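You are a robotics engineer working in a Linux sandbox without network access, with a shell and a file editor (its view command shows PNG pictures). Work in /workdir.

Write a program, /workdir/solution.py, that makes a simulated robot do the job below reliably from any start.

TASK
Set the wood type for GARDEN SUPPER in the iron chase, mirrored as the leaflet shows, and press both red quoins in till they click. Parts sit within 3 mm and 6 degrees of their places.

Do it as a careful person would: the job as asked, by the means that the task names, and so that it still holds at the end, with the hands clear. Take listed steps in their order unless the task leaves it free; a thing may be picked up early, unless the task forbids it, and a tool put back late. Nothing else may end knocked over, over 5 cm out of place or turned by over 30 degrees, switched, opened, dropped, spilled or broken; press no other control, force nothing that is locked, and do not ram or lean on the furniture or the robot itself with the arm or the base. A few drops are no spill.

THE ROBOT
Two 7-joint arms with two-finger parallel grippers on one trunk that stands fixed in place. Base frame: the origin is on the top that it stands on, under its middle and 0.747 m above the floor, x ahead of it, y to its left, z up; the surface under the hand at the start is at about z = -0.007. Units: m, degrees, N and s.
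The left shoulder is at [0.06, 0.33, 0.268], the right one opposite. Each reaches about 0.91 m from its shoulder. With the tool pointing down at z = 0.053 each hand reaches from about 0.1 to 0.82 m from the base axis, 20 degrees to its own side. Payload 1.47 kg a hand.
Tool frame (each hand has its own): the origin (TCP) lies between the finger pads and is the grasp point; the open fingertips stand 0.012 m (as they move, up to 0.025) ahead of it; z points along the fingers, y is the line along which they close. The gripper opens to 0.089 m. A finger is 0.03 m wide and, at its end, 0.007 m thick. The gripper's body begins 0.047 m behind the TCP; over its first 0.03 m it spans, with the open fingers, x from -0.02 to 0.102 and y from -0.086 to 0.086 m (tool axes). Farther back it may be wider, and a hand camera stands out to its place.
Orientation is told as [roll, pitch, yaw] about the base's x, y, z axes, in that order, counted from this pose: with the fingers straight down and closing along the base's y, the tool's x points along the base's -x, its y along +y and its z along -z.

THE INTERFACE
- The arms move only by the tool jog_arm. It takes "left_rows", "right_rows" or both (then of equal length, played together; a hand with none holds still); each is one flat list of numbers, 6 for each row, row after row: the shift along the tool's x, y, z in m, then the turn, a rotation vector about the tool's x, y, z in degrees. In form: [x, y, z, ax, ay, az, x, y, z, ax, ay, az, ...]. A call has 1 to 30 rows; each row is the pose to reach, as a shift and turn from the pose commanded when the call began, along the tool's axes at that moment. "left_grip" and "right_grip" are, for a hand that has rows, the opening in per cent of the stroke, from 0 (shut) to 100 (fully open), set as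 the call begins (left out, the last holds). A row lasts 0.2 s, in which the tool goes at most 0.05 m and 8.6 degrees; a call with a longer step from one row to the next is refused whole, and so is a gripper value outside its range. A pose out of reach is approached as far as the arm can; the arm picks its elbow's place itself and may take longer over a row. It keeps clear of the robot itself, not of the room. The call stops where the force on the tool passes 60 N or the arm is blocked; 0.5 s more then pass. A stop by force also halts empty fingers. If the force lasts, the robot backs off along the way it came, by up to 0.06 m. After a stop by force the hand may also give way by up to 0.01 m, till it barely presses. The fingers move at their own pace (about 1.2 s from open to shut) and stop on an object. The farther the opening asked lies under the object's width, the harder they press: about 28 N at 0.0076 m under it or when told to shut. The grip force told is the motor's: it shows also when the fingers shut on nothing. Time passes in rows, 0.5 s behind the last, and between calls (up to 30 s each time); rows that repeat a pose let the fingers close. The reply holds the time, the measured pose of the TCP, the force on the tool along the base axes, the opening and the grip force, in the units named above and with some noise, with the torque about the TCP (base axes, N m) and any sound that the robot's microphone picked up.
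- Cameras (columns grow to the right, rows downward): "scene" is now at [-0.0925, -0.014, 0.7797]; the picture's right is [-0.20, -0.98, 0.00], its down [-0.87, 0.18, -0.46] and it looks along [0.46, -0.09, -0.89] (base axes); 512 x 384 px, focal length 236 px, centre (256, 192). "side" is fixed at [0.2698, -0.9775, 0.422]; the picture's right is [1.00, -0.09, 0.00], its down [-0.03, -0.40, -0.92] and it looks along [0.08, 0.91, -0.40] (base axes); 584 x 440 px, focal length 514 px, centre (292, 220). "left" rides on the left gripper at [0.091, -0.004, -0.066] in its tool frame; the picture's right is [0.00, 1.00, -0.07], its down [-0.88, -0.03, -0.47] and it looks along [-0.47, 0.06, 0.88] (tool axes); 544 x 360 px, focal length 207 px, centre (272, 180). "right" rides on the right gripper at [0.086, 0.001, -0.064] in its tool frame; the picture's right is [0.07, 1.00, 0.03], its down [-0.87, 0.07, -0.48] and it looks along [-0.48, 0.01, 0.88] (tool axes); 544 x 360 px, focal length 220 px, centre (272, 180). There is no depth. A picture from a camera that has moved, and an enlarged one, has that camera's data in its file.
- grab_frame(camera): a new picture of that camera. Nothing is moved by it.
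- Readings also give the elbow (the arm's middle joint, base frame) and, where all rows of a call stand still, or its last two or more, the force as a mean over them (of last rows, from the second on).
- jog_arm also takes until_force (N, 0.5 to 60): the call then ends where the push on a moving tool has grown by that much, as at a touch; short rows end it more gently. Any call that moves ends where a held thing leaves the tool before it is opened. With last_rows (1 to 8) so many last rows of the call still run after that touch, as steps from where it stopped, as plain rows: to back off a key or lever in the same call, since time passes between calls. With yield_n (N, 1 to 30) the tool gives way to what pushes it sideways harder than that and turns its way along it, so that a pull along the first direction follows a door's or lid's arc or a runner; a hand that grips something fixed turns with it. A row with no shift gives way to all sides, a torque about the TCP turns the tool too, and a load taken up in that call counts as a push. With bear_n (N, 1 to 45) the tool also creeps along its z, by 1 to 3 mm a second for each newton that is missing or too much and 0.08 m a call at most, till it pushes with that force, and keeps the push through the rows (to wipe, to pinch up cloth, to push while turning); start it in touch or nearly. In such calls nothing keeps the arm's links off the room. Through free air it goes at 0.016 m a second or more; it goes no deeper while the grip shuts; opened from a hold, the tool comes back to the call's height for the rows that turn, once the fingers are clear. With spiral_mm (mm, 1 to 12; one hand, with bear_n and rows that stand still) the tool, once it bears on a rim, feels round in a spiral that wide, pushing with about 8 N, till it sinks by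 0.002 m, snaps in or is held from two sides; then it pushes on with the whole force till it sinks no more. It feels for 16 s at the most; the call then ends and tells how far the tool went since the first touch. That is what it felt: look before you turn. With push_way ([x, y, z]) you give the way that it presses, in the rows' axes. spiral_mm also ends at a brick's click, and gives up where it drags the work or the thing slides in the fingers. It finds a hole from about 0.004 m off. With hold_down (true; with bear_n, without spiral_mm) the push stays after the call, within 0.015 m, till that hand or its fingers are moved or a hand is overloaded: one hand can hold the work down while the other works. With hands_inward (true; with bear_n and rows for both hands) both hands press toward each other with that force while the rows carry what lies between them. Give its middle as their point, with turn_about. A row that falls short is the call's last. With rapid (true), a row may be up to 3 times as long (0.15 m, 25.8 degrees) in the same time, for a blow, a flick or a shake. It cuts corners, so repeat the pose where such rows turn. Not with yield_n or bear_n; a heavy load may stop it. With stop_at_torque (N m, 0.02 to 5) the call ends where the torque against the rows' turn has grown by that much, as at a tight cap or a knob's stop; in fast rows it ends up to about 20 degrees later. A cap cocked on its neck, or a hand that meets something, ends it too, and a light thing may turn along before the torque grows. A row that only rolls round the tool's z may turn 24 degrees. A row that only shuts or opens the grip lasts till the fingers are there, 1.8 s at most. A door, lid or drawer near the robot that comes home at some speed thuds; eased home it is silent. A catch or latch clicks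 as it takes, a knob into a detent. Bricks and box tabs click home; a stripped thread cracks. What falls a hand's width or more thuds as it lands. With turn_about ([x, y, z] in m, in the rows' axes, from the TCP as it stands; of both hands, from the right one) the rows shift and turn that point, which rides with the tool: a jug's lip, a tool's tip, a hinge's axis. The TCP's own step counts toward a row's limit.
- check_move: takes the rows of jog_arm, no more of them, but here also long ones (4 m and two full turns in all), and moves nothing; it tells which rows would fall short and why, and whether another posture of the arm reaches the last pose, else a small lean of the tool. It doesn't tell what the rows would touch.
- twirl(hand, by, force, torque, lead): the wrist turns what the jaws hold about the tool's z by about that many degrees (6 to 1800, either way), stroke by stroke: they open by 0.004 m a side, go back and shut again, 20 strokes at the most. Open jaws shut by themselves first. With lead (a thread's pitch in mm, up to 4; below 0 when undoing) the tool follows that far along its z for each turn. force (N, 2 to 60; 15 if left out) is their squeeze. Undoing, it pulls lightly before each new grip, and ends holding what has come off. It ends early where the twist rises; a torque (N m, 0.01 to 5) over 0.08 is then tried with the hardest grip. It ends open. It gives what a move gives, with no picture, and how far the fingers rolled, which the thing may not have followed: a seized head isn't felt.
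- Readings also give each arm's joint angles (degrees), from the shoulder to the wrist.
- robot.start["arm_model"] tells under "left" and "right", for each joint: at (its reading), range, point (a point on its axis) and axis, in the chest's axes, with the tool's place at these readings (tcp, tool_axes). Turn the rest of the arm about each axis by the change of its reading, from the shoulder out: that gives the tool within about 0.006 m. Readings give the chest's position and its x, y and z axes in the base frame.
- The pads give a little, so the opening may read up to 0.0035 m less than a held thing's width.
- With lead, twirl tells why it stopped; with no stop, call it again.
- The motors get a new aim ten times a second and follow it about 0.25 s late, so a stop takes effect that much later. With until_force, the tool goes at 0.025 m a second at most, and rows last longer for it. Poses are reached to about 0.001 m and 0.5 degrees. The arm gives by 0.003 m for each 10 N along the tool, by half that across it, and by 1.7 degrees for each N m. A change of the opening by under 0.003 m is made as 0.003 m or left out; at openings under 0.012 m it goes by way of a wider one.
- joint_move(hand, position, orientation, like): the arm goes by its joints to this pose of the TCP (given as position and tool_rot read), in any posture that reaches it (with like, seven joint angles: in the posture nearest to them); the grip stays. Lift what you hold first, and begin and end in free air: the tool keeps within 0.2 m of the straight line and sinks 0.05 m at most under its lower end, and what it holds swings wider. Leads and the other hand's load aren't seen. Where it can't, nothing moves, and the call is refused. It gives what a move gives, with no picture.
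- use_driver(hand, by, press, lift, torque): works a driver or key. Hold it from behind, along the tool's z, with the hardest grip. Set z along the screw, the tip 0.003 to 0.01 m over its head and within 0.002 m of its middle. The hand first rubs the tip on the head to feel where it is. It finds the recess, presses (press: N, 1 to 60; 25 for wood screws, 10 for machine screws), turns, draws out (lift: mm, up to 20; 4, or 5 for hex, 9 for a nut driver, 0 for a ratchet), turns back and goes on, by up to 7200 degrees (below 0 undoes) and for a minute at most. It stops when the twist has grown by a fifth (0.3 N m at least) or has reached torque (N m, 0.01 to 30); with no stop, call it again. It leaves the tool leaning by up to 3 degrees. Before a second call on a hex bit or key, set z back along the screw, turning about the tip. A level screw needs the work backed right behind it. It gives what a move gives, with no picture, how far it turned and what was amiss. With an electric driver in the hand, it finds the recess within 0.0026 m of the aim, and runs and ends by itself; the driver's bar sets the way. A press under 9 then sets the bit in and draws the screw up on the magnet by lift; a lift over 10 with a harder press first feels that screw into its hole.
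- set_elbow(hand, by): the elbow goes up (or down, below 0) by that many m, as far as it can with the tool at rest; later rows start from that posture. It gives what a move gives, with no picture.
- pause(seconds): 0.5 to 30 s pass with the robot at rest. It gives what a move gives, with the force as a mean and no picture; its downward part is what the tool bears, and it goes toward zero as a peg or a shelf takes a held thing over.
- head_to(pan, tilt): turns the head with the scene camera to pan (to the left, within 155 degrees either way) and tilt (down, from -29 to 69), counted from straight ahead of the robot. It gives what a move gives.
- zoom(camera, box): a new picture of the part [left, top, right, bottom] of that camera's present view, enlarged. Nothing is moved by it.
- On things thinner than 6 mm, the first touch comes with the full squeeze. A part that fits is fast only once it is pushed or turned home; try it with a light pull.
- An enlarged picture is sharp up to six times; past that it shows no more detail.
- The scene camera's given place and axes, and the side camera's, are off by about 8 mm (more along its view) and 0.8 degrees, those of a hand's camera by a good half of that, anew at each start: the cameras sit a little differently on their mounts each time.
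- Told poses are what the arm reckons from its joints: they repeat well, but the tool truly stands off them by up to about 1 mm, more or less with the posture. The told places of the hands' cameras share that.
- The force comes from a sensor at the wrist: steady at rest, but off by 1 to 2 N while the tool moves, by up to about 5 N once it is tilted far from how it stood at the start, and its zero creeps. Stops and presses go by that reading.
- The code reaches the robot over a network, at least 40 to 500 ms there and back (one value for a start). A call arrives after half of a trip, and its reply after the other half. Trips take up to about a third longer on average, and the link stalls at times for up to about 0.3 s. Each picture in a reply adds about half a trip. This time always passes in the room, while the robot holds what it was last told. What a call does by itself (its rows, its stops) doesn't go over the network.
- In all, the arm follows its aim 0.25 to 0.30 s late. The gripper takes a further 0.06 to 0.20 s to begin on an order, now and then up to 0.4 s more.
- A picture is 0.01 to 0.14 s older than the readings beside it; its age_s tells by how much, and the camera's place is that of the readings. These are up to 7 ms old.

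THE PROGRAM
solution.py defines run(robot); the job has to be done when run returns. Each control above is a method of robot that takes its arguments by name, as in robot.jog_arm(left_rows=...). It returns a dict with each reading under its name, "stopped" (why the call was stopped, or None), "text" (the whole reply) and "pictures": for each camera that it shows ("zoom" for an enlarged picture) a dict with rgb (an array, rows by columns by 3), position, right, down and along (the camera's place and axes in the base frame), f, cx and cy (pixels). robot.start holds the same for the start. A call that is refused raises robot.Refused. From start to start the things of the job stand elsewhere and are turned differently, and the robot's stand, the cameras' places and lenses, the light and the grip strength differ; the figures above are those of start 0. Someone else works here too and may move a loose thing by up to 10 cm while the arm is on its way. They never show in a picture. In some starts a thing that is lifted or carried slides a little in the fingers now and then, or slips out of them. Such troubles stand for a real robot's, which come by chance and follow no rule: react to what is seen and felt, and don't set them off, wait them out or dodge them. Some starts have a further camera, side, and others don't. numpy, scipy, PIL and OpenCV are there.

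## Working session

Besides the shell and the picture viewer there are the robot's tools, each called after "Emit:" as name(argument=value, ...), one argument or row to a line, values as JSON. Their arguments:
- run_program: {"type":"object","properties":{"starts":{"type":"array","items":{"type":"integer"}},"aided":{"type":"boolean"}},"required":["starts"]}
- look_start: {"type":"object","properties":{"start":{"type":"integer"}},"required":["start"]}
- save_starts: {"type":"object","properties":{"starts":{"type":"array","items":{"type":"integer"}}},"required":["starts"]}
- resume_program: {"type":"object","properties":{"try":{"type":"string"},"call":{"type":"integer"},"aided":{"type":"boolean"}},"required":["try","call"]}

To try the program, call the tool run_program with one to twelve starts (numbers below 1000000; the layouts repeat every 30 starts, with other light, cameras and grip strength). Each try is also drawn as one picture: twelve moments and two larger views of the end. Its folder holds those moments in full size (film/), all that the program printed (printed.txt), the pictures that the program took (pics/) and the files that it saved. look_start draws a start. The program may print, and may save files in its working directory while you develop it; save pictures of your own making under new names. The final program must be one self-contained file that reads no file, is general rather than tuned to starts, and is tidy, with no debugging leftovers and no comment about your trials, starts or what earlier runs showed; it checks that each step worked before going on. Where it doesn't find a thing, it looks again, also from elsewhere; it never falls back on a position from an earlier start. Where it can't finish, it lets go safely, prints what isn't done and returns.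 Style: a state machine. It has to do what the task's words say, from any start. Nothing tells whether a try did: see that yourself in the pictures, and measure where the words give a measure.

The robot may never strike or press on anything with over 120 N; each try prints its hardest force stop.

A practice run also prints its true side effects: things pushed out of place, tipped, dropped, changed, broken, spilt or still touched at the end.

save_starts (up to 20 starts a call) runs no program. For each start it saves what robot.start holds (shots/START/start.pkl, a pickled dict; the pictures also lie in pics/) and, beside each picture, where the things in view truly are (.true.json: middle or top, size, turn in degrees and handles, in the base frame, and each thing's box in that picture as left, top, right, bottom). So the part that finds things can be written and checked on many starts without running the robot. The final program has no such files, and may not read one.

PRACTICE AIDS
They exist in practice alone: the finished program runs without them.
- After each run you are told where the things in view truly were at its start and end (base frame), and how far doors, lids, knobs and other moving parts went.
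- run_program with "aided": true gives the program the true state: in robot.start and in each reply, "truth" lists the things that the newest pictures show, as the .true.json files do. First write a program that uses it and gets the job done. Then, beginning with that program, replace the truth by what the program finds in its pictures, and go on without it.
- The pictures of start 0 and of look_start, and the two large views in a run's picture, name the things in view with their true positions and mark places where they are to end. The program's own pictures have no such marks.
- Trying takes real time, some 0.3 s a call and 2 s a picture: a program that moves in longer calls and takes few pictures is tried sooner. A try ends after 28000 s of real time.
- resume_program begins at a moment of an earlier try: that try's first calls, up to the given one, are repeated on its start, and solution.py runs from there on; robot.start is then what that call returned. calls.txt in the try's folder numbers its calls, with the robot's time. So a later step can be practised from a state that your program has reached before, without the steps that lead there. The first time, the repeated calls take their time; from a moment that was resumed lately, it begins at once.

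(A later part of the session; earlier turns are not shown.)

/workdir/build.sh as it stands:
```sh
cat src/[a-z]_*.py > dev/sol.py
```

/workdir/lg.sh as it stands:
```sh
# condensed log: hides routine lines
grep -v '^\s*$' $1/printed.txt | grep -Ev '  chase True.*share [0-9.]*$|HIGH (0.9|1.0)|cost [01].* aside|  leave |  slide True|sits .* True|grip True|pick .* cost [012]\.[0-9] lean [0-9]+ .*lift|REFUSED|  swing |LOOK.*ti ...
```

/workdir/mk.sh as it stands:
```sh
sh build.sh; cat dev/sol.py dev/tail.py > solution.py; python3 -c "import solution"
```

View /workdir/q.png

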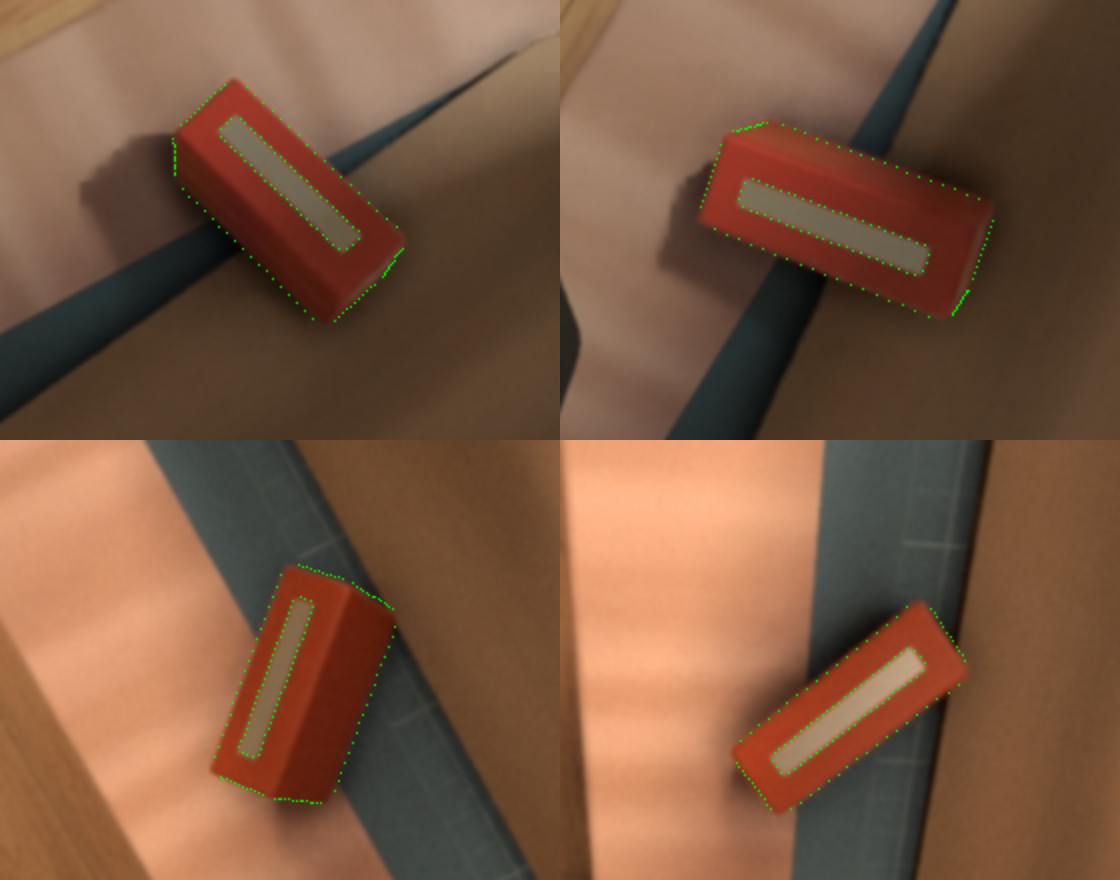

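```bash
cd /workdir && sh mk.sh && echo ok
```

```text
ok
```

Emit:
run_program(
  starts=[100,97,103,104,105,106,107,108,109,110,111,112],
  aided=true,
)

```text
start 100: the program ran to its end; ended at 1316 s after 761 calls; force stops 0; side effects: none; picture: runs/035_start100/film.png
truly, at the start (base frame, m): iron chase middle [0.304, 0.088, 0.002], turned -95.0 degrees; letter g block middle [0.155, 0.023, 0.004], turned -103.0 degrees; letter a block middle [0.477, -0.011, 0.004], turned -98.0 degrees; letter r block middle [0.174, 0.199, 0.004], turned -81.0 degrees; letter d block middle [0.228, 0.265, 0.01], turned 38.0 degrees; letter e block middle [0.17, -0.044, 0.004], turned 152.0 degrees; letter n block middle [-0.008, 0.143, 0.004], turned -100.0 degrees; spacing strip middle [0.337, -0.156, 0.004], turned -50.0 degrees; leaf block middle [0.489, 0.126, 0.004], turned 97.0 degrees; daisy block middle [0.44, 0.056, 0.004], turned -123.0 degrees; leaf block middle [0.253, 0.452, 0.01], turned 33.0 degrees; spacing strip middle [0.454, -0.249, 0.004], turned -84.0 degrees; letter s block middle [0.339, 0.381, 0.01], turned 122.0 degrees; letter u block middle [0.193, 0.402, 0.01], turned 20.0 degrees; letter p block middle [0.276, -0.352, 0.004], turned -154.0 degrees; letter p block middle [0.352, 0.335, 0.01], turned 7.0 degrees
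truly, at the end (base frame, m): iron chase middle [0.306, 0.089, 0.002], turned -96.0 degrees; letter g block middle [0.358, 0.024, 0.014], turned -96.0 degrees; letter a block middle [0.36, 0.049, 0.014], turned -96.0 degrees; letter r block middle [0.363, 0.074, 0.014], turned -96.0 degrees; letter d block middle [0.366, 0.098, 0.014], turned -96.0 degrees; letter e block middle [0.287, 0.131, 0.014], turned -96.0 degrees; letter n block middle [0.37, 0.144, 0.014], turned -96.0 degrees; spacing strip middle [0.26, 0.095, 0.008], turned 84.0 degrees; leaf block middle [0.328, 0.132, 0.014], turned -96.0 degrees; daisy block middle [0.324, 0.088, 0.014], turned 84.0 degrees; leaf block middle [0.319, 0.043, 0.014], turned -96.0 degrees; spacing strip middle [0.341, 0.086, 0.008], turned 84.0 degrees; letter s block middle [0.277, 0.03, 0.014], turned -96.0 degrees; letter u block middle [0.279, 0.056, 0.014], turned -96.0 degrees; letter p block middle [0.282, 0.082, 0.014], turned -96.0 degrees; letter p block middle [0.285, 0.108, 0.014], turned -96.0 degrees

start 97: the program ran to its end; ended at 1141 s after 695 calls; force stops 0; side effects: none; picture: runs/035_start97/film.png
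truly, at the start (base frame, m): iron chase middle [0.342, -0.039, 0.001], turned -77.0 degrees; letter g block middle [0.414, -0.258, 0.01], turned -105.0 degrees; letter a block middle [0.441, 0.225, 0.01], turned -103.0 degrees; letter r block middle [0.459, 0.016, 0.003], turned -19.0 degrees; letter d block middle [0.055, 0.173, 0.003], turned 54.0 degrees; letter e block middle [0.392, 0.245, 0.01], turned 95.0 degrees; letter n block middle [0.117, 0.04, 0.003], turned -132.0 degrees; spacing strip middle [0.364, -0.317, 0.004], turned 172.0 degrees; leaf block middle [0.119, -0.023, 0.003], turned -89.0 degrees; daisy block middle [0.461, -0.303, 0.01], turned 129.0 degrees; leaf block middle [0.494, -0.062, 0.003], turned -47.0 degrees; spacing strip middle [0.338, -0.494, 0.001], turned -136.0 degrees; letter s block middle [0.39, 0.16, 0.01], turned 117.0 degrees; letter u block middle [0.402, -0.193, 0.003], turned 92.0 degrees; letter p block middle [0.154, -0.121, 0.003], turned 169.0 degrees; letter p block middle [0.32, 0.118, 0.01], turned -116.0 degrees
truly, at the end (base frame, m): iron chase middle [0.342, -0.039, 0.001], turned -77.0 degrees; letter g block middle [0.41, -0.084, 0.013], turned -77.0 degrees; letter a block middle [0.405, -0.059, 0.013], turned -77.0 degrees; letter r block middle [0.307, 0.014, 0.013], turned -77.0 degrees; letter d block middle [0.394, -0.012, 0.013], turned -77.0 degrees; letter e block middle [0.389, 0.009, 0.013], turned -77.0 degrees; letter n block middle [0.384, 0.031, 0.013], turned -77.0 degrees; spacing strip middle [0.342, -0.039, 0.007], turned -77.0 degrees; leaf block middle [0.349, 0.007, 0.013], turned 103.0 degrees; daisy block middle [0.359, -0.035, 0.013], turned -77.0 degrees; leaf block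 middle [0.369, -0.077, 0.013], turned -77.0 degrees; spacing strip middle [0.376, -0.031, 0.007], turned 103.0 degrees; letter s block middle [0.334, -0.103, 0.013], turned -77.0 degrees; letter u block middle [0.328, -0.078, 0.013], turned -77.0 degrees; letter p block middle [0.317, -0.029, 0.013], turned -77.0 degrees; letter p block middle [0.323, -0.053, 0.013], turned -77.0 degrees

start 103: the program ran to its end; ended at 1253 s after 735 calls; force stops 0; side effects: none; picture: runs/035_start103/film.png
truly, at the start (base frame, m): iron chase middle [0.323, 0.002, 0.003], turned -83.0 degrees; letter g block middle [0.489, 0.029, 0.005], turned 159.0 degrees; letter a block middle [0.388, 0.143, 0.009], turned -73.0 degrees; letter r block middle [0.221, 0.247, 0.012], turned -61.0 degrees; letter d block middle [0.468, -0.082, 0.005], turned 109.0 degrees; letter e block middle [0.169, -0.305, 0.005], turned -100.0 degrees; letter n block middle [0.375, 0.25, 0.012], turned 66.0 degrees; spacing strip middle [0.36, -0.211, 0.006], turned 88.0 degrees; leaf block middle [0.47, 0.144, 0.01], turned 109.0 degrees; daisy block middle [0.1, -0.241, 0.005], turned -30.0 degrees; leaf block middle [0.232, 0.148, 0.005], turned 68.0 degrees; spacing strip middle [0.431, -0.273, 0.006], turned -131.0 degrees; letter s block middle [0.496, -0.168, 0.012], turned -36.0 degrees; letter u block middle [0.369, 0.411, 0.012], turned 65.0 degrees; letter p block middle [0.378, 0.344, 0.012], turned 149.0 degrees; letter p block middle [0.163, 0.246, 0.005], turned -17.0 degrees
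truly, at the end (base frame, m): iron chase middle [0.323, 0.002, 0.003], turned -83.0 degrees; letter g block middle [0.386, -0.047, 0.014], turned -83.0 degrees; letter a block middle [0.382, -0.023, 0.014], turned -83.0 degrees; letter r block middle [0.379, 0.001, 0.014], turned -83.0 degrees; letter d block middle [0.377, 0.023, 0.014], turned -83.0 degrees; letter e block middle [0.297, 0.036, 0.014], turned -83.0 degrees; letter n block middle [0.371, 0.066, 0.014], turned -83.0 degrees; spacing strip middle [0.357, 0.007, 0.009], turned -83.0 degrees; leaf block middle [0.346, -0.037, 0.014], turned 97.0 degrees; daisy block middle [0.34, 0.005, 0.014], turned -83.0 degrees; leaf block middle [0.335, 0.046, 0.014], turned -83.0 degrees; spacing strip middle [0.281, -0.003, 0.009], turned 97.0 degrees; letter s block middle [0.31, -0.059, 0.014], turned -83.0 degrees; letter u block middle [0.306, -0.034, 0.014], turned -83.0 degrees; letter p block middle [0.303, -0.009, 0.014], turned -83.0 degrees; letter p block middle [0.3, 0.015, 0.014], turned -83.0 degrees

start 104: the program ran to its end; ended at 1612 s after 777 calls; force stops 0; side effects: none; picture: runs/035_start104/film.png
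truly, at the start (base frame, m): iron chase middle [0.326, -0.019, 0.006], turned -81.0 degrees; letter g block middle [0.136, 0.067, 0.008], turned -34.0 degrees; letter a block middle [0.438, 0.319, 0.014], turned 27.0 degrees; letter r block middle [0.353, 0.333, 0.014], turned 53.0 degrees; letter d block middle [0.403, 0.361, 0.014], turned -32.0 degrees; letter e block middle [0.344, 0.286, 0.014], turned -8.0 degrees; letter n block middle [0.482, 0.333, 0.014], turned -99.0 degrees; spacing strip middle [0.378, -0.222, 0.009], turned 97.0 degrees; leaf block middle [0.182, 0.231, 0.014], turned -72.0 degrees; daisy block middle [0.3, -0.364, 0.014], turned -152.0 degrees; leaf block middle [0.465, 0.117, 0.008], turned 101.0 degrees; spacing strip middle [0.187, -0.06, 0.003], turned -85.0 degrees; letter s block middle [0.502, -0.268, 0.014], turned -161.0 degrees; letter u block middle [0.415, -0.18, 0.014], turned -8.0 degrees; letter p block middle [0.238, 0.326, 0.014], turned 59.0 degrees; letter p block middle [0.087, 0.005, 0.008], turned -37.0 degrees
truly, at the end (base frame, m): iron chase middle [0.327, -0.019, 0.006], turned -81.0 degrees; letter g block middle [0.387, -0.064, 0.016], turned -81.0 degrees; letter a block middle [0.383, -0.041, 0.016], turned -81.0 degrees; letter r block middle [0.298, 0.033, 0.016], turned -81.0 degrees; letter d block middle [0.377, 0.003, 0.016], turned -81.0 degrees; letter e block middle [0.301, 0.013, 0.016], turned -81.0 degrees; letter n block middle [0.37, 0.043, 0.016], turned -81.0 degrees; spacing strip middle [0.286, -0.025, 0.011], turned -81.0 degrees; leaf block middle [0.336, 0.024, 0.016], turned -81.0 degrees; daisy block middle [0.342, -0.016, 0.016], turned 99.0 degrees; leaf block middle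 [0.348, -0.055, 0.016], turned -81.0 degrees; spacing strip middle [0.358, -0.014, 0.011], turned 99.0 degrees; letter s block middle [0.315, -0.078, 0.016], turned -81.0 degrees; letter u block middle [0.311, -0.054, 0.016], turned -81.0 degrees; letter p block middle [0.304, -0.008, 0.016], turned -81.0 degrees; letter p block middle [0.308, -0.03, 0.016], turned -81.0 degrees

start 105: the program ran to its end; ended at 1450 s after 788 calls; force stops 0; side effects: none; picture: runs/035_start105/film.png
truly, at the start (base frame, m): iron chase middle [0.283, -0.052, 0.001], turned -100.0 degrees; letter g block middle [0.154, 0.362, 0.003], turned 63.0 degrees; letter a block middle [0.253, -0.293, 0.01], turned 21.0 degrees; letter r block middle [0.223, 0.284, 0.01], turned -95.0 degrees; letter d block middle [0.186, 0.214, 0.01], turned -8.0 degrees; letter e block middle [0.459, -0.364, 0.01], turned 47.0 degrees; letter n block middle [0.28, 0.083, 0.007], turned -16.0 degrees; spacing strip middle [0.346, -0.304, 0.005], turned 100.0 degrees; leaf block middle [0.416, -0.013, 0.003], turned -74.0 degrees; daisy block middle [0.083, -0.195, 0.003], turned 125.0 degrees; leaf block middle [0.472, 0.174, 0.01], turned 104.0 degrees; spacing strip middle [0.47, -0.273, 0.005], turned 68.0 degrees; letter s block middle [0.367, 0.258, 0.01], turned -43.0 degrees; letter u block middle [0.323, -0.475, 0.01], turned 136.0 degrees; letter p block middle [0.207, 0.24, 0.01], turned -43.0 degrees; letter p block middle [0.231, 0.329, 0.01], turned -119.0 degrees
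truly, at the end (base frame, m): iron chase middle [0.284, -0.052, 0.001], turned -100.0 degrees; letter g block middle [0.326, -0.114, 0.012], turned -100.0 degrees; letter a block middle [0.33, -0.092, 0.012], turned -100.0 degrees; letter r block middle [0.273, 0.006, 0.012], turned -100.0 degrees; letter d block middle [0.338, -0.048, 0.012], turned -100.0 degrees; letter e block middle [0.27, -0.013, 0.012], turned -100.0 degrees; letter n block middle [0.345, -0.008, 0.012], turned -100.0 degrees; spacing strip middle [0.243, -0.044, 0.007], turned -100.0 degrees; leaf block middle [0.306, -0.015, 0.012], turned -100.0 degrees; daisy block middle [0.299, -0.054, 0.012], turned 80.0 degrees; leaf block middle [0.292, -0.093, 0.012], turned -100.0 degrees; spacing strip middle [0.284, -0.052, 0.007], turned -100.0 degrees; letter s block middle [0.254, -0.103, 0.012], turned -100.0 degrees; letter u block middle [0.258, -0.079, 0.012], turned -100.0 degrees; letter p block middle [0.262, -0.056, 0.012], turned -100.0 degrees; letter p block middle [0.266, -0.034, 0.012], turned -100.0 degrees

start 106: the program ran to its end; ended at 1760 s after 953 calls; force stops 0; side effects: none; picture: runs/035_start106/film.png
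truly, at the start (base frame, m): iron chase middle [0.321, 0.09, 0.002], turned -97.0 degrees; letter g block middle [0.479, 0.057, 0.004], turned -151.0 degrees; letter a block middle [0.412, 0.312, 0.01], turned 162.0 degrees; letter r block middle [0.452, 0.377, 0.01], turned 85.0 degrees; letter d block middle [0.062, 0.173, 0.004], turned -163.0 degrees; letter e block middle [0.141, 0.036, 0.004], turned -51.0 degrees; letter n block middle [0.18, 0.362, 0.004], turned 58.0 degrees; spacing strip middle [0.371, -0.166, 0.005], turned 89.0 degrees; leaf block middle [0.276, 0.464, 0.01], turned -141.0 degrees; daisy block middle [0.515, -0.19, 0.01], turned -42.0 degrees; leaf block middle [0.385, 0.46, 0.01], turned -25.0 degrees; spacing strip middle [0.421, -0.293, 0.005], turned -180.0 degrees; letter s block middle [0.433, -0.094, 0.01], turned -177.0 degrees; letter u block middle [0.513, 0.262, 0.01], turned 90.0 degrees; letter p block middle [0.084, -0.006, 0.004], turned 31.0 degrees; letter p block middle [0.172, 0.416, 0.004], turned -121.0 degrees
truly, at the end (base frame, m): iron chase middle [0.322, 0.09, 0.002], turned -97.0 degrees; letter g block middle [0.369, 0.029, 0.012], turned -97.0 degrees; letter a block middle [0.372, 0.053, 0.012], turned -97.0 degrees; letter r block middle [0.374, 0.076, 0.012], turned -97.0 degrees; letter d block middle [0.377, 0.098, 0.012], turned -97.0 degrees; letter e block middle [0.305, 0.129, 0.012], turned -97.0 degrees; letter n block middle [0.382, 0.14, 0.012], turned -97.0 degrees; spacing strip middle [0.354, 0.087, 0.007], turned -97.0 degrees; leaf block middle [0.343, 0.13, 0.012], turned -97.0 degrees; daisy block middle [0.338, 0.089, 0.012], turned -97.0 degrees; leaf block middle [0.333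, 0.048, 0.012], turned 83.0 degrees; spacing strip middle [0.322, 0.091, 0.007], turned 83.0 degrees; letter s block middle [0.294, 0.037, 0.012], turned -97.0 degrees; letter u block middle [0.297, 0.06, 0.012], turned -97.0 degrees; letter p block middle [0.3, 0.084, 0.012], turned -97.0 degrees; letter p block middle [0.303, 0.108, 0.012], turned -97.0 degrees

start 107: the program ran to its end; ended at 1225 s after 741 calls; force stops 0; side effects: none; picture: runs/035_start107/film.png
truly, at the start (base frame, m): iron chase middle [0.286, 0.015, 0.002], turned -86.0 degrees; letter g block middle [0.425, 0.372, 0.01], turned 47.0 degrees; letter a block middle [0.419, -0.042, 0.004], turned -84.0 degrees; letter r block middle [0.117, 0.102, 0.004], turned 137.0 degrees; letter d block middle [0.472, 0.025, 0.004], turned -15.0 degrees; letter e block middle [0.199, -0.3, 0.01], turned -35.0 degrees; letter n block middle [0.298, 0.419, 0.01], turned 147.0 degrees; spacing strip middle [0.326, -0.231, 0.004], turned 84.0 degrees; leaf block middle [0.281, 0.138, 0.004], turned 1.0 degrees; daisy block middle [0.374, 0.283, 0.01], turned 111.0 degrees; leaf block middle [0.124, 0.181, 0.004], turned -46.0 degrees; spacing strip middle [0.386, -0.106, -0.002], turned 178.0 degrees; letter s block middle [0.339, 0.383, 0.01], turned -16.0 degrees; letter u block middle [0.465, 0.128, 0.004], turned 51.0 degrees; letter p block middle [0.184, -0.127, 0.01], turned 38.0 degrees; letter p block middle [0.522, 0.365, 0.008], turned -126.0 degrees
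truly, at the end (base frame, m): iron chase middle [0.288, 0.015, 0.002], turned -86.0 degrees; letter g block middle [0.349, -0.041, 0.013], turned -87.0 degrees; letter a block middle [0.347, -0.015, 0.013], turned -86.0 degrees; letter r block middle [0.261, 0.075, 0.013], turned -86.0 degrees; letter d block middle [0.344, 0.034, 0.013], turned -86.0 degrees; letter e block middle [0.343, 0.056, 0.013], turned -86.0 degrees; letter n block middle [0.341, 0.079, 0.013], turned -86.0 degrees; spacing strip middle [0.242, 0.013, 0.008], turned -86.0 degrees; leaf block middle [0.308, -0.027, 0.013], turned -86.0 degrees; daisy block middle [0.305, 0.017, 0.013], turned 94.0 degrees; leaf block middle [0.302, 0.061, 0.013], turned -86.0 degrees; spacing strip middle [0.322, 0.018, 0.008], turned -86.0 degrees; letter s block middle [0.268, -0.048, 0.013], turned -86.0 degrees; letter u block middle [0.267, -0.021, 0.013], turned -86.0 degrees; letter p block middle [0.265, 0.005, 0.013], turned -86.0 degrees; letter p block middle [0.264, 0.03, 0.013], turned -86.0 degrees

start 108: the program ran to its end; ended at 1317 s after 750 calls; force stops 0; side effects: none; picture: runs/035_start108/film.png
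truly, at the start (base frame, m): iron chase middle [0.32, -0.078, 0.006], turned -100.0 degrees; letter g block middle [0.188, 0.076, 0.015], turned 50.0 degrees; letter a block middle [0.259, 0.277, 0.015], turned 4.0 degrees; letter r block middle [0.289, -0.307, 0.015], turned -70.0 degrees; letter d block middle [0.224, -0.477, 0.015], turned -104.0 degrees; letter e block middle [0.469, -0.181, 0.008], turned -36.0 degrees; letter n block middle [0.134, 0.226, 0.008], turned -154.0 degrees; spacing strip middle [0.361, -0.328, 0.009], turned 72.0 degrees; leaf block middle [0.435, 0.249, 0.015], turned -160.0 degrees; daisy block middle [0.382, 0.119, 0.015], turned 12.0 degrees; leaf block middle [0.427, -0.361, 0.015], turned 171.0 degrees; spacing strip middle [0.171, -0.375, 0.003], turned 90.0 degrees; letter s block middle [0.358, 0.189, 0.015], turned 21.0 degrees; letter u block middle [0.206, 0.262, 0.015], turned -142.0 degrees; letter p block middle [0.252, 0.108, 0.015], turned -110.0 degrees; letter p block middle [0.479, -0.064, 0.008], turned 148.0 degrees
truly, at the end (base frame, m): iron chase middle [0.32, -0.078, 0.006], turned -100.0 degrees; letter g block middle [0.367, -0.146, 0.018], turned -100.0 degrees; letter a block middle [0.372, -0.121, 0.018], turned -100.0 degrees; letter r block middle [0.376, -0.097, 0.018], turned -100.0 degrees; letter d block middle [0.38, -0.073, 0.018], turned -100.0 degrees; letter e block middle [0.305, -0.035, 0.018], turned -100.0 degrees; letter n block middle [0.388, -0.028, 0.018], turned -100.0 degrees; spacing strip middle [0.321, -0.077, 0.012], turned -100.0 degrees; leaf block middle [0.346, -0.037, 0.018], turned 80.0 degrees; daisy block middle [0.338, -0.08, 0.018], turned 80.0 degrees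; leaf block middle [0.33, -0.124, 0.018], turned -100.0 degrees; spacing strip middle [0.276, -0.069, 0.012], turned -100.0 degrees; letter s block middle [0.287, -0.135, 0.018], turned -100.0 degrees; letter u block middle [0.292, -0.109, 0.018], turned -100.0 degrees; letter p block middle [0.301, -0.058, 0.018], turned -100.0 degrees; letter p block middle [0.296, -0.083, 0.018], turned -100.0 degrees

start 109: the program ran to its end; ended at 1859 s after 1014 calls; force stops 0; side effects: none; picture: runs/035_start109/film.png
truly, at the start (base frame, m): iron chase middle [0.302, 0.013, 0.008], turned -88.0 degrees; letter g block middle [0.493, 0.088, 0.01], turned -86.0 degrees; letter a block middle [0.099, -0.051, 0.01], turned -19.0 degrees; letter r block middle [0.327, 0.391, 0.016], turned 151.0 degrees; letter d block middle [0.358, 0.212, 0.016], turned -43.0 degrees; letter e block middle [0.384, 0.251, 0.016], turned -94.0 degrees; letter n block middle [0.288, 0.203, 0.016], turned -61.0 degrees; spacing strip middle [0.311, -0.232, 0.01], turned -120.0 degrees; leaf block middle [0.424, 0.103, 0.01], turned -63.0 degrees; daisy block middle [0.229, -0.252, 0.016], turned 151.0 degrees; leaf block middle [0.054, 0.15, 0.01], turned 87.0 degrees; spacing strip middle [0.127, -0.222, 0.008], turned 172.0 degrees; letter s block middle [0.489, 0.361, 0.016], turned -94.0 degrees; letter u block middle [0.145, 0.061, 0.01], turned -100.0 degrees; letter p block middle [0.427, -0.36, 0.016], turned -34.0 degrees; letter p block middle [0.272, 0.387, 0.016], turned 152.0 degrees
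truly, at the end (base frame, m): iron chase middle [0.302, 0.013, 0.008], turned -88.0 degrees; letter g block middle [0.363, -0.044, 0.019], turned -88.0 degrees; letter a block middle [0.362, -0.019, 0.019], turned -88.0 degrees; letter r block middle [0.277, 0.074, 0.019], turned -88.0 degrees; letter d block middle [0.36, 0.03, 0.019], turned -88.0 degrees; letter e block middle [0.359, 0.053, 0.019], turned -88.0 degrees; letter n block middle [0.358, 0.076, 0.019], turned -88.0 degrees; spacing strip middle [0.338, 0.015, 0.014], turned 92.0 degrees; leaf block middle [0.322, -0.03, 0.019], turned 92.0 degrees; daisy block middle [0.32, 0.014, 0.019], turned 92.0 degrees; leaf block middle [0.318, 0.059, 0.019], turned -88.0 degrees; spacing strip middle [0.302, 0.013, 0.014], turned -88.0 degrees; letter s block middle [0.282, -0.05, 0.019], turned -88.0 degrees; letter u block middle [0.281, -0.023, 0.019], turned -88.0 degrees; letter p block middle [0.28, 0.003, 0.019], turned -88.0 degrees; letter p block middle [0.279, 0.028, 0.019], turned -88.0 degrees

start 110: the program ran to its end; ended at 1346 s after 767 calls; force stops 0; side effects: none; picture: runs/035_start110/film.png
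truly, at the start (base frame, m): iron chase middle [0.322, -0.125, 0.006], turned -75.0 degrees; letter g block middle [0.41, 0.219, 0.014], turned -155.0 degrees; letter a block middle [0.464, -0.477, 0.014], turned 155.0 degrees; letter r block middle [0.149, -0.224, 0.008], turned 94.0 degrees; letter d block middle [0.194, 0.214, 0.014], turned 39.0 degrees; letter e block middle [0.099, -0.448, 0.008], turned -18.0 degrees; letter n block middle [0.358, -0.266, 0.008], turned 108.0 degrees; spacing strip middle [0.379, -0.381, 0.008], turned -127.0 degrees; leaf block middle [0.462, -0.076, 0.008], turned 73.0 degrees; daisy block middle [0.367, 0.099, 0.014], turned -161.0 degrees; leaf block middle [0.189, 0.147, 0.014], turned -88.0 degrees; spacing strip middle [0.535, -0.418, 0.008], turned -103.0 degrees; letter s block middle [0.347, -0.517, 0.014], turned -22.0 degrees; letter u block middle [0.362, 0.176, 0.014], turned -146.0 degrees; letter p block middle [0.462, -0.379, 0.014], turned -129.0 degrees; letter p block middle [0.319, 0.215, 0.014], turned -69.0 degrees
truly, at the end (base frame, m): iron chase middle [0.322, -0.125, 0.006], turned -75.0 degrees; letter g block middle [0.393, -0.167, 0.017], turned -75.0 degrees; letter a block middle [0.386, -0.142, 0.017], turned -75.0 degrees; letter r block middle [0.38, -0.119, 0.017], turned -75.0 degrees; letter d block middle [0.374, -0.095, 0.017], turned -75.0 degrees; letter e block middle [0.29, -0.093, 0.017], turned -75.0 degrees; letter n block middle [0.362, -0.052, 0.017], turned -75.0 degrees; spacing strip middle [0.356, -0.115, 0.011], turned 105.0 degrees; leaf block middle [0.328, -0.077, 0.017], turned -75.0 degrees; daisy block middle [0.339, -0.119, 0.017], turned 105.0 degrees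; leaf block middle [0.35, -0.162, 0.017], turned 105.0 degrees; spacing strip middle [0.322, -0.124, 0.011], turned 105.0 degrees; letter s block middle [0.316, -0.19, 0.017], turned -75.0 degrees; letter u block middle [0.309, -0.165, 0.017], turned -75.0 degrees; letter p block middle [0.296, -0.115, 0.017], turned -75.0 degrees; letter p block middle [0.303, -0.139, 0.017], turned -75.0 degrees

start 111: the program ran to its end; ended at 1232 s after 714 calls; force stops 0; side effects: none; picture: runs/035_start111/film.png
truly, at the start (base frame, m): iron chase middle [0.317, -0.04, 0.008], turned -89.0 degrees; letter g block middle [0.309, -0.351, 0.016], turned -166.0 degrees; letter a block middle [0.201, 0.202, 0.016], turned 28.0 degrees; letter r block middle [0.103, 0.022, 0.01], turned -3.0 degrees; letter d block middle [0.246, 0.124, 0.016], turned -22.0 degrees; letter e block middle [0.359, -0.168, 0.01], turned 3.0 degrees; letter n block middle [0.335, -0.279, 0.016], turned 70.0 degrees; spacing strip middle [0.388, -0.303, 0.01], turned -79.0 degrees; leaf block middle [0.459, 0.013, 0.01], turned 77.0 degrees; daisy block middle [0.347, 0.213, 0.016], turned -157.0 degrees; leaf block middle [0.249, 0.214, 0.016], turned 103.0 degrees; spacing strip middle [0.512, -0.199, 0.01], turned 92.0 degrees; letter s block middle [0.186, 0.272, 0.016], turned -14.0 degrees; letter u block middle [0.503, 0.148, 0.01], turned 110.0 degrees; letter p block middle [0.356, 0.286, 0.016], turned -151.0 degrees; letter p block middle [0.381, 0.084, 0.01], turned -21.0 degrees
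truly, at the end (base frame, m): iron chase middle [0.318, -0.04, 0.008], turned -89.0 degrees; letter g block middle [0.375, -0.096, 0.019], turned -89.0 degrees; letter a block middle [0.374, -0.071, 0.019], turned -89.0 degrees; letter r block middle [0.295, 0.02, 0.019], turned -89.0 degrees; letter d block middle [0.374, -0.024, 0.019], turned -89.0 degrees; letter e block middle [0.373, -0.002, 0.019], turned -89.0 degrees; letter n block middle [0.373, 0.02, 0.019], turned -89.0 degrees; spacing strip middle [0.318, -0.039, 0.014], turned 91.0 degrees; leaf block middle [0.335, -0.082, 0.019], turned 91.0 degrees; daisy block middle [0.335, -0.038, 0.019], turned -89.0 degrees; leaf block middle [0.334, 0.004, 0.019], turned -89.0 degrees; spacing strip middle [0.352, -0.039, 0.014], turned -89.0 degrees; letter s block middle [0.296, -0.1, 0.019], turned -89.0 degrees; letter u block middle [0.296, -0.074, 0.019], turned -89.0 degrees; letter p block middle [0.295, -0.024, 0.019], turned -89.0 degrees; letter p block middle [0.296, -0.049, 0.019], turned -89.0 degrees

start 112: the program ran to its end; ended at 1222 s after 686 calls; force stops 0; side effects: none; picture: runs/035_start112/film.png
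truly, at the start (base frame, m): iron chase middle [0.32, -0.024, 0.001], turned -100.0 degrees; letter g block middle [0.499, 0.292, 0.01], turned 149.0 degrees; letter a block middle [0.176, -0.293, 0.007], turned -160.0 degrees; letter r block middle [0.233, 0.136, 0.004], turned -143.0 degrees; letter d block middle [0.489, 0.369, 0.01], turned 38.0 degrees; letter e block middle [0.177, -0.104, 0.004], turned 71.0 degrees; letter n block middle [0.366, 0.4, 0.01], turned -99.0 degrees; spacing strip middle [0.379, -0.253, 0.004], turned -174.0 degrees; leaf block middle [0.457, -0.112, 0.004], turned -98.0 degrees; daisy block middle [0.504, -0.183, 0.01], turned 56.0 degrees; leaf block middle [0.475, 0.077, 0.004], turned 63.0 degrees; spacing strip middle [0.387, -0.433, -0.002], turned 175.0 degrees; letter s block middle [0.424, 0.332, 0.01], turned 33.0 degrees; letter u block middle [0.325, 0.155, 0.004], turned 97.0 degrees; letter p block middle [0.518, -0.054, 0.004], turned -75.0 degrees; letter p block middle [0.565, 0.302, 0.01], turned -130.0 degrees
truly, at the end (base frame, m): iron chase middle [0.32, -0.024, 0.001], turned -100.0 degrees; letter g block middle [0.368, -0.095, 0.013], turned -100.0 degrees; letter a block middle [0.373, -0.069, 0.013], turned -100.0 degrees; letter r block middle [0.377, -0.044, 0.013], turned -100.0 degrees; letter d block middle [0.382, -0.019, 0.013], turned -100.0 degrees; letter e block middle [0.386, 0.004, 0.013], turned -100.0 degrees; letter n block middle [0.39, 0.027, 0.013], turned -100.0 degrees; spacing strip middle [0.32, -0.024, 0.007], turned 80.0 degrees; leaf block middle [0.346, 0.019, 0.013], turned 80.0 degrees; daisy block middle [0.338, -0.026, 0.013], turned 80.0 degrees; leaf block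 middle [0.33, -0.071, 0.013], turned -100.0 degrees; spacing strip middle [0.356, -0.03, 0.007], turned -100.0 degrees; letter s block middle [0.285, -0.083, 0.013], turned -100.0 degrees; letter u block middle [0.29, -0.056, 0.013], turned -100.0 degrees; letter p block middle [0.295, -0.029, 0.013], turned -100.0 degrees; letter p block middle [0.3, -0.003, 0.013], turned -100.0 degrees
```

```bash
cd /workdir; ls runs | tail -15; for d in runs/035*; do echo $d; sh lg.sh $d 110 | tail -8; done
```

```text
034_start96
034_start98
034_start99
035_start100
035_start103
035_start104
035_start105
035_start106
035_start107
035_start108
035_start109
035_start110
035_start111
035_start112
035_start97
runs/035_start100
69|140   pick left cost 2.1 lean 45 open 7.0 w 25.5/25.6 -> aside 1
652|1147   STOP jog_arm stopped in row 2 (right hand): the held thing left the tool
674|1195   pick right cost 2.1 lean 45 open 7.0 w 52.0/52.5 -> aside 1
736|1294   sits strip False 0.55 [-0.3  1.  -0.5] [ 0.   0.4 -0.1]
Done: the type is set and both quoins have clicked.
real 1572 cpu 146 set 20
runs/035_start103
340|588 LOOK strip 4.1 -> strip 0.92 [ 316 -393    6] yaw138 tilt7
Done: the type is set and both quoins have clicked.
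real 1584 cpu 137 set 20
runs/035_start104
313|671 LOOK strip 4.1 -> None
334|743   grip False score 0.88 1 [ 0.9  0.4 -3. ] [0.4 1.6 0.4] tip 2.1 at 1 2
357|794   grip False score 0.88 1 [ 0.3  0.2 -2.1] [0.5 1.8 0.4] tip 2.5 at 0 2
380|846   grip False score 0.85 1 [ 1.   0.7 -2.7] [0.5 2.3 0.5] tip 1.7 at 1 3
403|899   grip False score 0.90 1 [ 1.4  0.3 -1.9] [0.3 1.6 0.4] tip 2.8 at 1 2
Done: the type is set and both quoins have clicked.
real 1878 cpu 177 set 20
runs/035_start105
199|406   pick left cost 2.2 lean 30 open 7.0 w 28.0/28.0 -> aside 1
387|747   grip False score 1.00 4 [-2.5  0.5 -2.7] [-0.2  1.7 -0.4] tip 2.1 at -2 2 err[ 0.1 -0.9  0.7] y0 T3
502|968   grip False score 0.72 45 [ 5.8  0.6 -1.1] [-0.6  5.6 -0.6] tip 9.3 at -1 6 err[-1.  -5.2  2.3] y0 T0
Done: the type is set and both quoins have clicked.
real 1726 cpu 160 set 20
runs/035_start106
786|1484 LOOK strip 6.1 -> None
807|1530   chase True [322.5  89.2  -0.8] -96.74 share 0.45 HIGH 0.89
836|1582 LOOK quoin 7.1 -> quoin 0.83 [ 297 -317    7] yaw89 tilt9
854|1610   chase True [321.7  90.3   0.2] -96.57 share 0.62 HIGH 0.87
911|1711   sits N False -0.03 [-2.8  1.4  1.5] [ 1.7 -0.  -0.3]
918|1720   chase True [323.   89.3  -0.1] -96.73 share 0.75 HIGH 0.83
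Done: the type is set and both quoins have clicked.
real 2100 cpu 282 set 20
runs/035_start107
392|686 LOOK R 5.1 -> None
Done: the type is set and both quoins have clicked.
real 1592 cpu 167 set 20
runs/035_start108
162|304   lower True [ 3.5 -2.   1.3] [ 3.6 -1.8  1.8] [-0.1 -0.2  0.9]
172|317 LOOK A 1.5 -> None
182|339   tumbled [ 293.2 -509.7] None
240|455 LOOK strip 2.1 -> strip 0.98 [ 321 -522    7] yaw137 tilt7
598|1092   pick right cost 2.0 lean 30 open 7.0 w 14.4/14.5 -> aside 1
Done: the type is set and both quoins have clicked.
real 1665 cpu 181 set 20
runs/035_start109
875|1627 LOOK quoin 7.2 -> quoin 0.82 [362 -91   8] yaw18 tilt90
884|1638 LOOK quoin 7.2 -> quoin 0.78 [361 -91   9] yaw18 tilt90
903|1681 LOOK quoin 7.2 -> quoin 0.96 [ 400 -187   13] yaw179 tilt90
909|1697   STOP jog_arm stopped in row 3 (right hand): the held thing left the tool
917|1712 LOOK quoin 7.2 -> quoin 1.00 [ 400 -179   13] yaw180 tilt90
926|1729 LOOK quoin 7.2 -> quoin 1.00 [ 401 -178   14] yaw180 tilt90
Done: the type is set and both quoins have clicked.
real 2103 cpu 250 set 20
runs/035_start110
87|172   pick right cost 2.9 lean 0 open 7.0 w 20.4/20.5 -> aside 1
329|602   STOP jog_arm stopped in row 4 (right hand): the held thing left the tool
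Done: the type is set and both quoins have clicked.
real 1653 cpu 172 set 20
runs/035_start111
539|956   grip False score 0.79 2 [ 0.5  0.3 -3.3] [ 0.1 -0.9 -0.5] tip 2.6 at -12 1
675|1199   STOP jog_arm stopped in row 2 (right hand): the held thing left the tool
Done: the type is set and both quoins have clicked.
real 1577 cpu 133 set 20
runs/035_start112
57|119 LOOK N 1.1 -> None
67|139   tumbled [366.  401.5] None
173|346   pick right cost 2.8 lean 29 open 7.0 w 32.0/32.2 -> aside 1
Done: the type is set and both quoins have clicked.
real 1574 cpu 167 set 20
runs/035_start97
179|322   pick left cost 1.0 lean 0 open 7.0 w 88.4/30.2 -> inspect
183|326 LOOK A 1.5 -> None
203|375   tumbled [440.2 225.2] None
Done: the type is set and both quoins have clicked.
real 1457 cpu 159 set 20
```

```bash
cd /workdir; for d in runs/035_start106 runs/035_start109 runs/035_start104; do echo $d; sh lg.sh $d 130; done; cat lg.sh
```

```text
runs/035_start106
114|232   pick left cost 0.8 lean 0 open 7.0 w 88.4/28.9 -> inspect
118|236 LOOK E 1.2 -> None
138|279   tumbled [141.1  35.4] None
205|409   lower False [ 5.7 -2.   1.2] [ 5.  -1.8  5.1] [-0.2 -0.2  0.7]
205|409   BACK_OUT
275|551   lower True [ 3.5 -2.   1.2] [ 3.5 -2.   2.4] [ 0.  -0.3  0.6]
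297|586   lower True [ 3.5 -2.   1.2] [ 3.3 -2.   1.9] [0.1 0.1 0. ]
322|624   lower True [-2.5 -2.   1.2] [-2.7 -2.3  3.3] [0.5 0.2 0.2]
374|716   sits strip False 0.84 [-2.1  0.6 -3.3] [-0.  -0.3  0.2]
381|726   sits strip False 0.86 [-2.   0.6 -3.3] [-0.  -0.3  0.2]
416|801   lower True [ 3.5 -3.5  1.2] [ 3.4 -3.6  2.6] [0.2 0.1 0.6]
472|897   lower True [-1.5 -3.5  1.2] [-1.6 -3.4  2.6] [-0.2 -0.   1.2]
486|919   chase True [321.6  90.6   0.9] -96.51 share 0.82 HIGH 0.76
668|1244   STOP joint_move stopped (right hand): the held thing left the tool
668|1244   NOGO right [288.7  25.   71.8] [ 33.7   6.9   6.1 135.6  -1.4  37.5  16.2] [ 57.2   6.4   0.  138.2  -0.   35.3 -26. ]
684|1276   sits N False 0.76 [0.8 0.5 3. ] [ 0.4 -2.1 -0.1]
684|1276   sits N False 0.76 [0.8 0.5 3. ] [ 0.5 -2.1 -0.1]
691|1283   chase True [322.4  88.9  -1.4] -96.66 share 0.67 HIGH 0.85
691|1283   sits A False 0.86 [-3.2 -0.7  2.6] [-1.  -1.  -0.1]
691|1283   sits G False 0.81 [-3.4 -0.5  2.3] [0.6 0.8 0.3]
695|1293 LOOK S 5.6 -> None
701|1332 LOOK S 5.6 -> None
741|1402   chase True [324.1  88.4   1.8] -96.97 share 0.71 HIGH 0.76
741|1402   sits E False 0.37 [-2.3  1.7 -0.4] [ 1.8  0.1 -1.8]
741|1402   sits R False 0.83 [-3.9  0.9 -4.8] [1.6 2.4 0.8]
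741|1402   sits leaf False 0.54 [-1.4  0.7  2.9] [ 0.5  0.2 -1.9]
741|1402   sits daisy False 0.52 [-2.4  2.3 -0.6] [ 0.5  0.1 -0.4]
741|1402   sits leaf False 0.03 [-1.8  4.3  3.3] [0.5 0.  0.3]
775|1463   sits P False 0.88 [-3.2 -0.5 -1.7] [0.6 1.1 0.2]
782|1472   chase True [322.4  88.7   0.5] -96.69 share 0.70 HIGH 0.72
786|1484 LOOK strip 6.1 -> None
807|1530   chase True [322.5  89.2  -0.8] -96.74 share 0.45 HIGH 0.89
836|1582 LOOK quoin 7.1 -> quoin 0.83 [ 297 -317    7] yaw89 tilt9
854|1610   chase True [321.7  90.3   0.2] -96.57 share 0.62 HIGH 0.87
911|1711   sits N False -0.03 [-2.8  1.4  1.5] [ 1.7 -0.  -0.3]
918|1720   chase True [323.   89.3  -0.1] -96.73 share 0.75 HIGH 0.83
Done: the type is set and both quoins have clicked.
real 2100 cpu 282 set 20
runs/035_start109
87|163   pick left cost 2.4 lean 0 open 4.5 w 88.9/31.4 -> inspect
99|185   pick left cost 2.2 lean 0 open 2.5 w 88.9/31.4 -> inspect
114|212   pick right cost 3.1 lean 0 open 4.5 w 88.9/31.4 -> inspect
132|244   pick right cost 3.1 lean 0 open 2.5 w 88.9/31.4 -> inspect
314|573   NOGO right [ 54.4 150.2  86. ] [   1.7  -23.1   -1.7  149.9   -0.8   53.1 -158.6] [  42.2   21.2   50.   124.2  -23.4   
314|573   pick right cost 2.3 lean 0 open 7.0 w 88.9/20.9 -> plan
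316|579   NOGO right [ 53.9 140.2  86. ] [ 28.9 -20.3   2.4 153.2   1.3  47.1   2.5] [ 90.8  12.2   0.  127.4   0.   40.4   3.8]
316|579   pick right cost 3.1 lean 0 open 7.0 w 88.9/20.9 -> plan
609|1131   STOP joint_move stopped (left hand): the held thing left the tool
609|1131   NOGO left [278.  -60.3  82.2] [  8.4   6.1   4.2 135.2   0.3  38.8  98.1] [ 60.8   8.9   0.  132.6  -0.   38.4 153.2]
621|1152   tumbled [483.4 239.7] S 0.79 [478 294  16] yaw0 tilt90 err[-0.1  0.2  0.5] y148 T90
634|1176   tumbled [477.6 294.4] S 0.88 [478 294  16] yaw0 tilt90 err[0.1 0.2 0.7] y148 T90
634|1176 LOOK S 5.6 -> S 0.88 [478 294  16] yaw0 tilt90 err[0.1 0.2 0.7] y148 T90
759|1407   STOP jog_arm stopped in row 4 (right hand): the held thing left the tool
817|1514 LOOK quoin 7.2 -> quoin 0.87 [ 278 -414   12] yaw127 tilt19
820|1524   pick right cost 1.9 lean 19 open 7.0 w 88.9/52.7 -> plan
824|1532   pick right cost 1.9 lean 19 open 7.0 w 88.9/52.7 -> plan
828|1540   pick right cost 4.9 lean 19 open 7.0 w 88.9/52.7 -> plan
832|1548   pick right cost 4.9 lean 19 open 7.0 w 88.9/52.7 -> plan
859|1594   STOP joint_move stopped (right hand): the held thing left the tool
859|1594   NOGO right [236.  -29.7  79.6] [ 38.7  -6.1  -0.8 150.2  -0.6  36.  -84.7] [  59.6   -7.3    0.   152.9    0.    34.4 -
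875|1627 LOOK quoin 7.2 -> quoin 0.82 [362 -91   8] yaw18 tilt90
884|1638 LOOK quoin 7.2 -> quoin 0.78 [361 -91   9] yaw18 tilt90
903|1681 LOOK quoin 7.2 -> quoin 0.96 [ 400 -187   13] yaw179 tilt90
909|1697   STOP jog_arm stopped in row 3 (right hand): the held thing left the tool
917|1712 LOOK quoin 7.2 -> quoin 1.00 [ 400 -179   13] yaw180 tilt90
926|1729 LOOK quoin 7.2 -> quoin 1.00 [ 401 -178   14] yaw180 tilt90
Done: the type is set and both quoins have clicked.
real 2103 cpu 250 set 20
runs/035_start104
313|671 LOOK strip 4.1 -> None
334|743   grip False score 0.88 1 [ 0.9  0.4 -3. ] [0.4 1.6 0.4] tip 2.1 at 1 2
357|794   grip False score 0.88 1 [ 0.3  0.2 -2.1] [0.5 1.8 0.4] tip 2.5 at 0 2
380|846   grip False score 0.85 1 [ 1.   0.7 -2.7] [0.5 2.3 0.5] tip 1.7 at 1 3
403|899   grip False score 0.90 1 [ 1.4  0.3 -1.9] [0.3 1.6 0.4] tip 2.8 at 1 2
Done: the type is set and both quoins have clicked.
real 1878 cpu 177 set 20
# condensed log: hides routine lines
grep -v '^\s*$' $1/printed.txt | grep -Ev '  chase True.*share [0-9.]*$|HIGH (0.9|1.0)|cost [01].* aside|  leave |  slide True|sits .* True|grip True|pick .* cost [012]\.[0-9] lean [0-9]+ .*lift|REFUSED|  swing |LOOK.*tilt[0-9] |LOOK.*tilt0|LOOK.*tilt1[0-9] |REVIEW|RECOVER|  push True|PUT_ASIDE| cal |survey|SHORT|  around |PRESS_Q|CHECK_FORME|heard: snap' | sed 's/; the commanded pose.*//; s/(row \([0-9]\), place \([0-9]\))/\1.\2/' | awk '{k=$2 $3; if ($2=="tumbled" && $NF=="None") k="tn"; else if ($2!="NOGO") k=NR; if (k==last) {n++; next} if (n) print "   ... +" n; n=0; last=k; print}' | cut -c1-${2:-125}
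```

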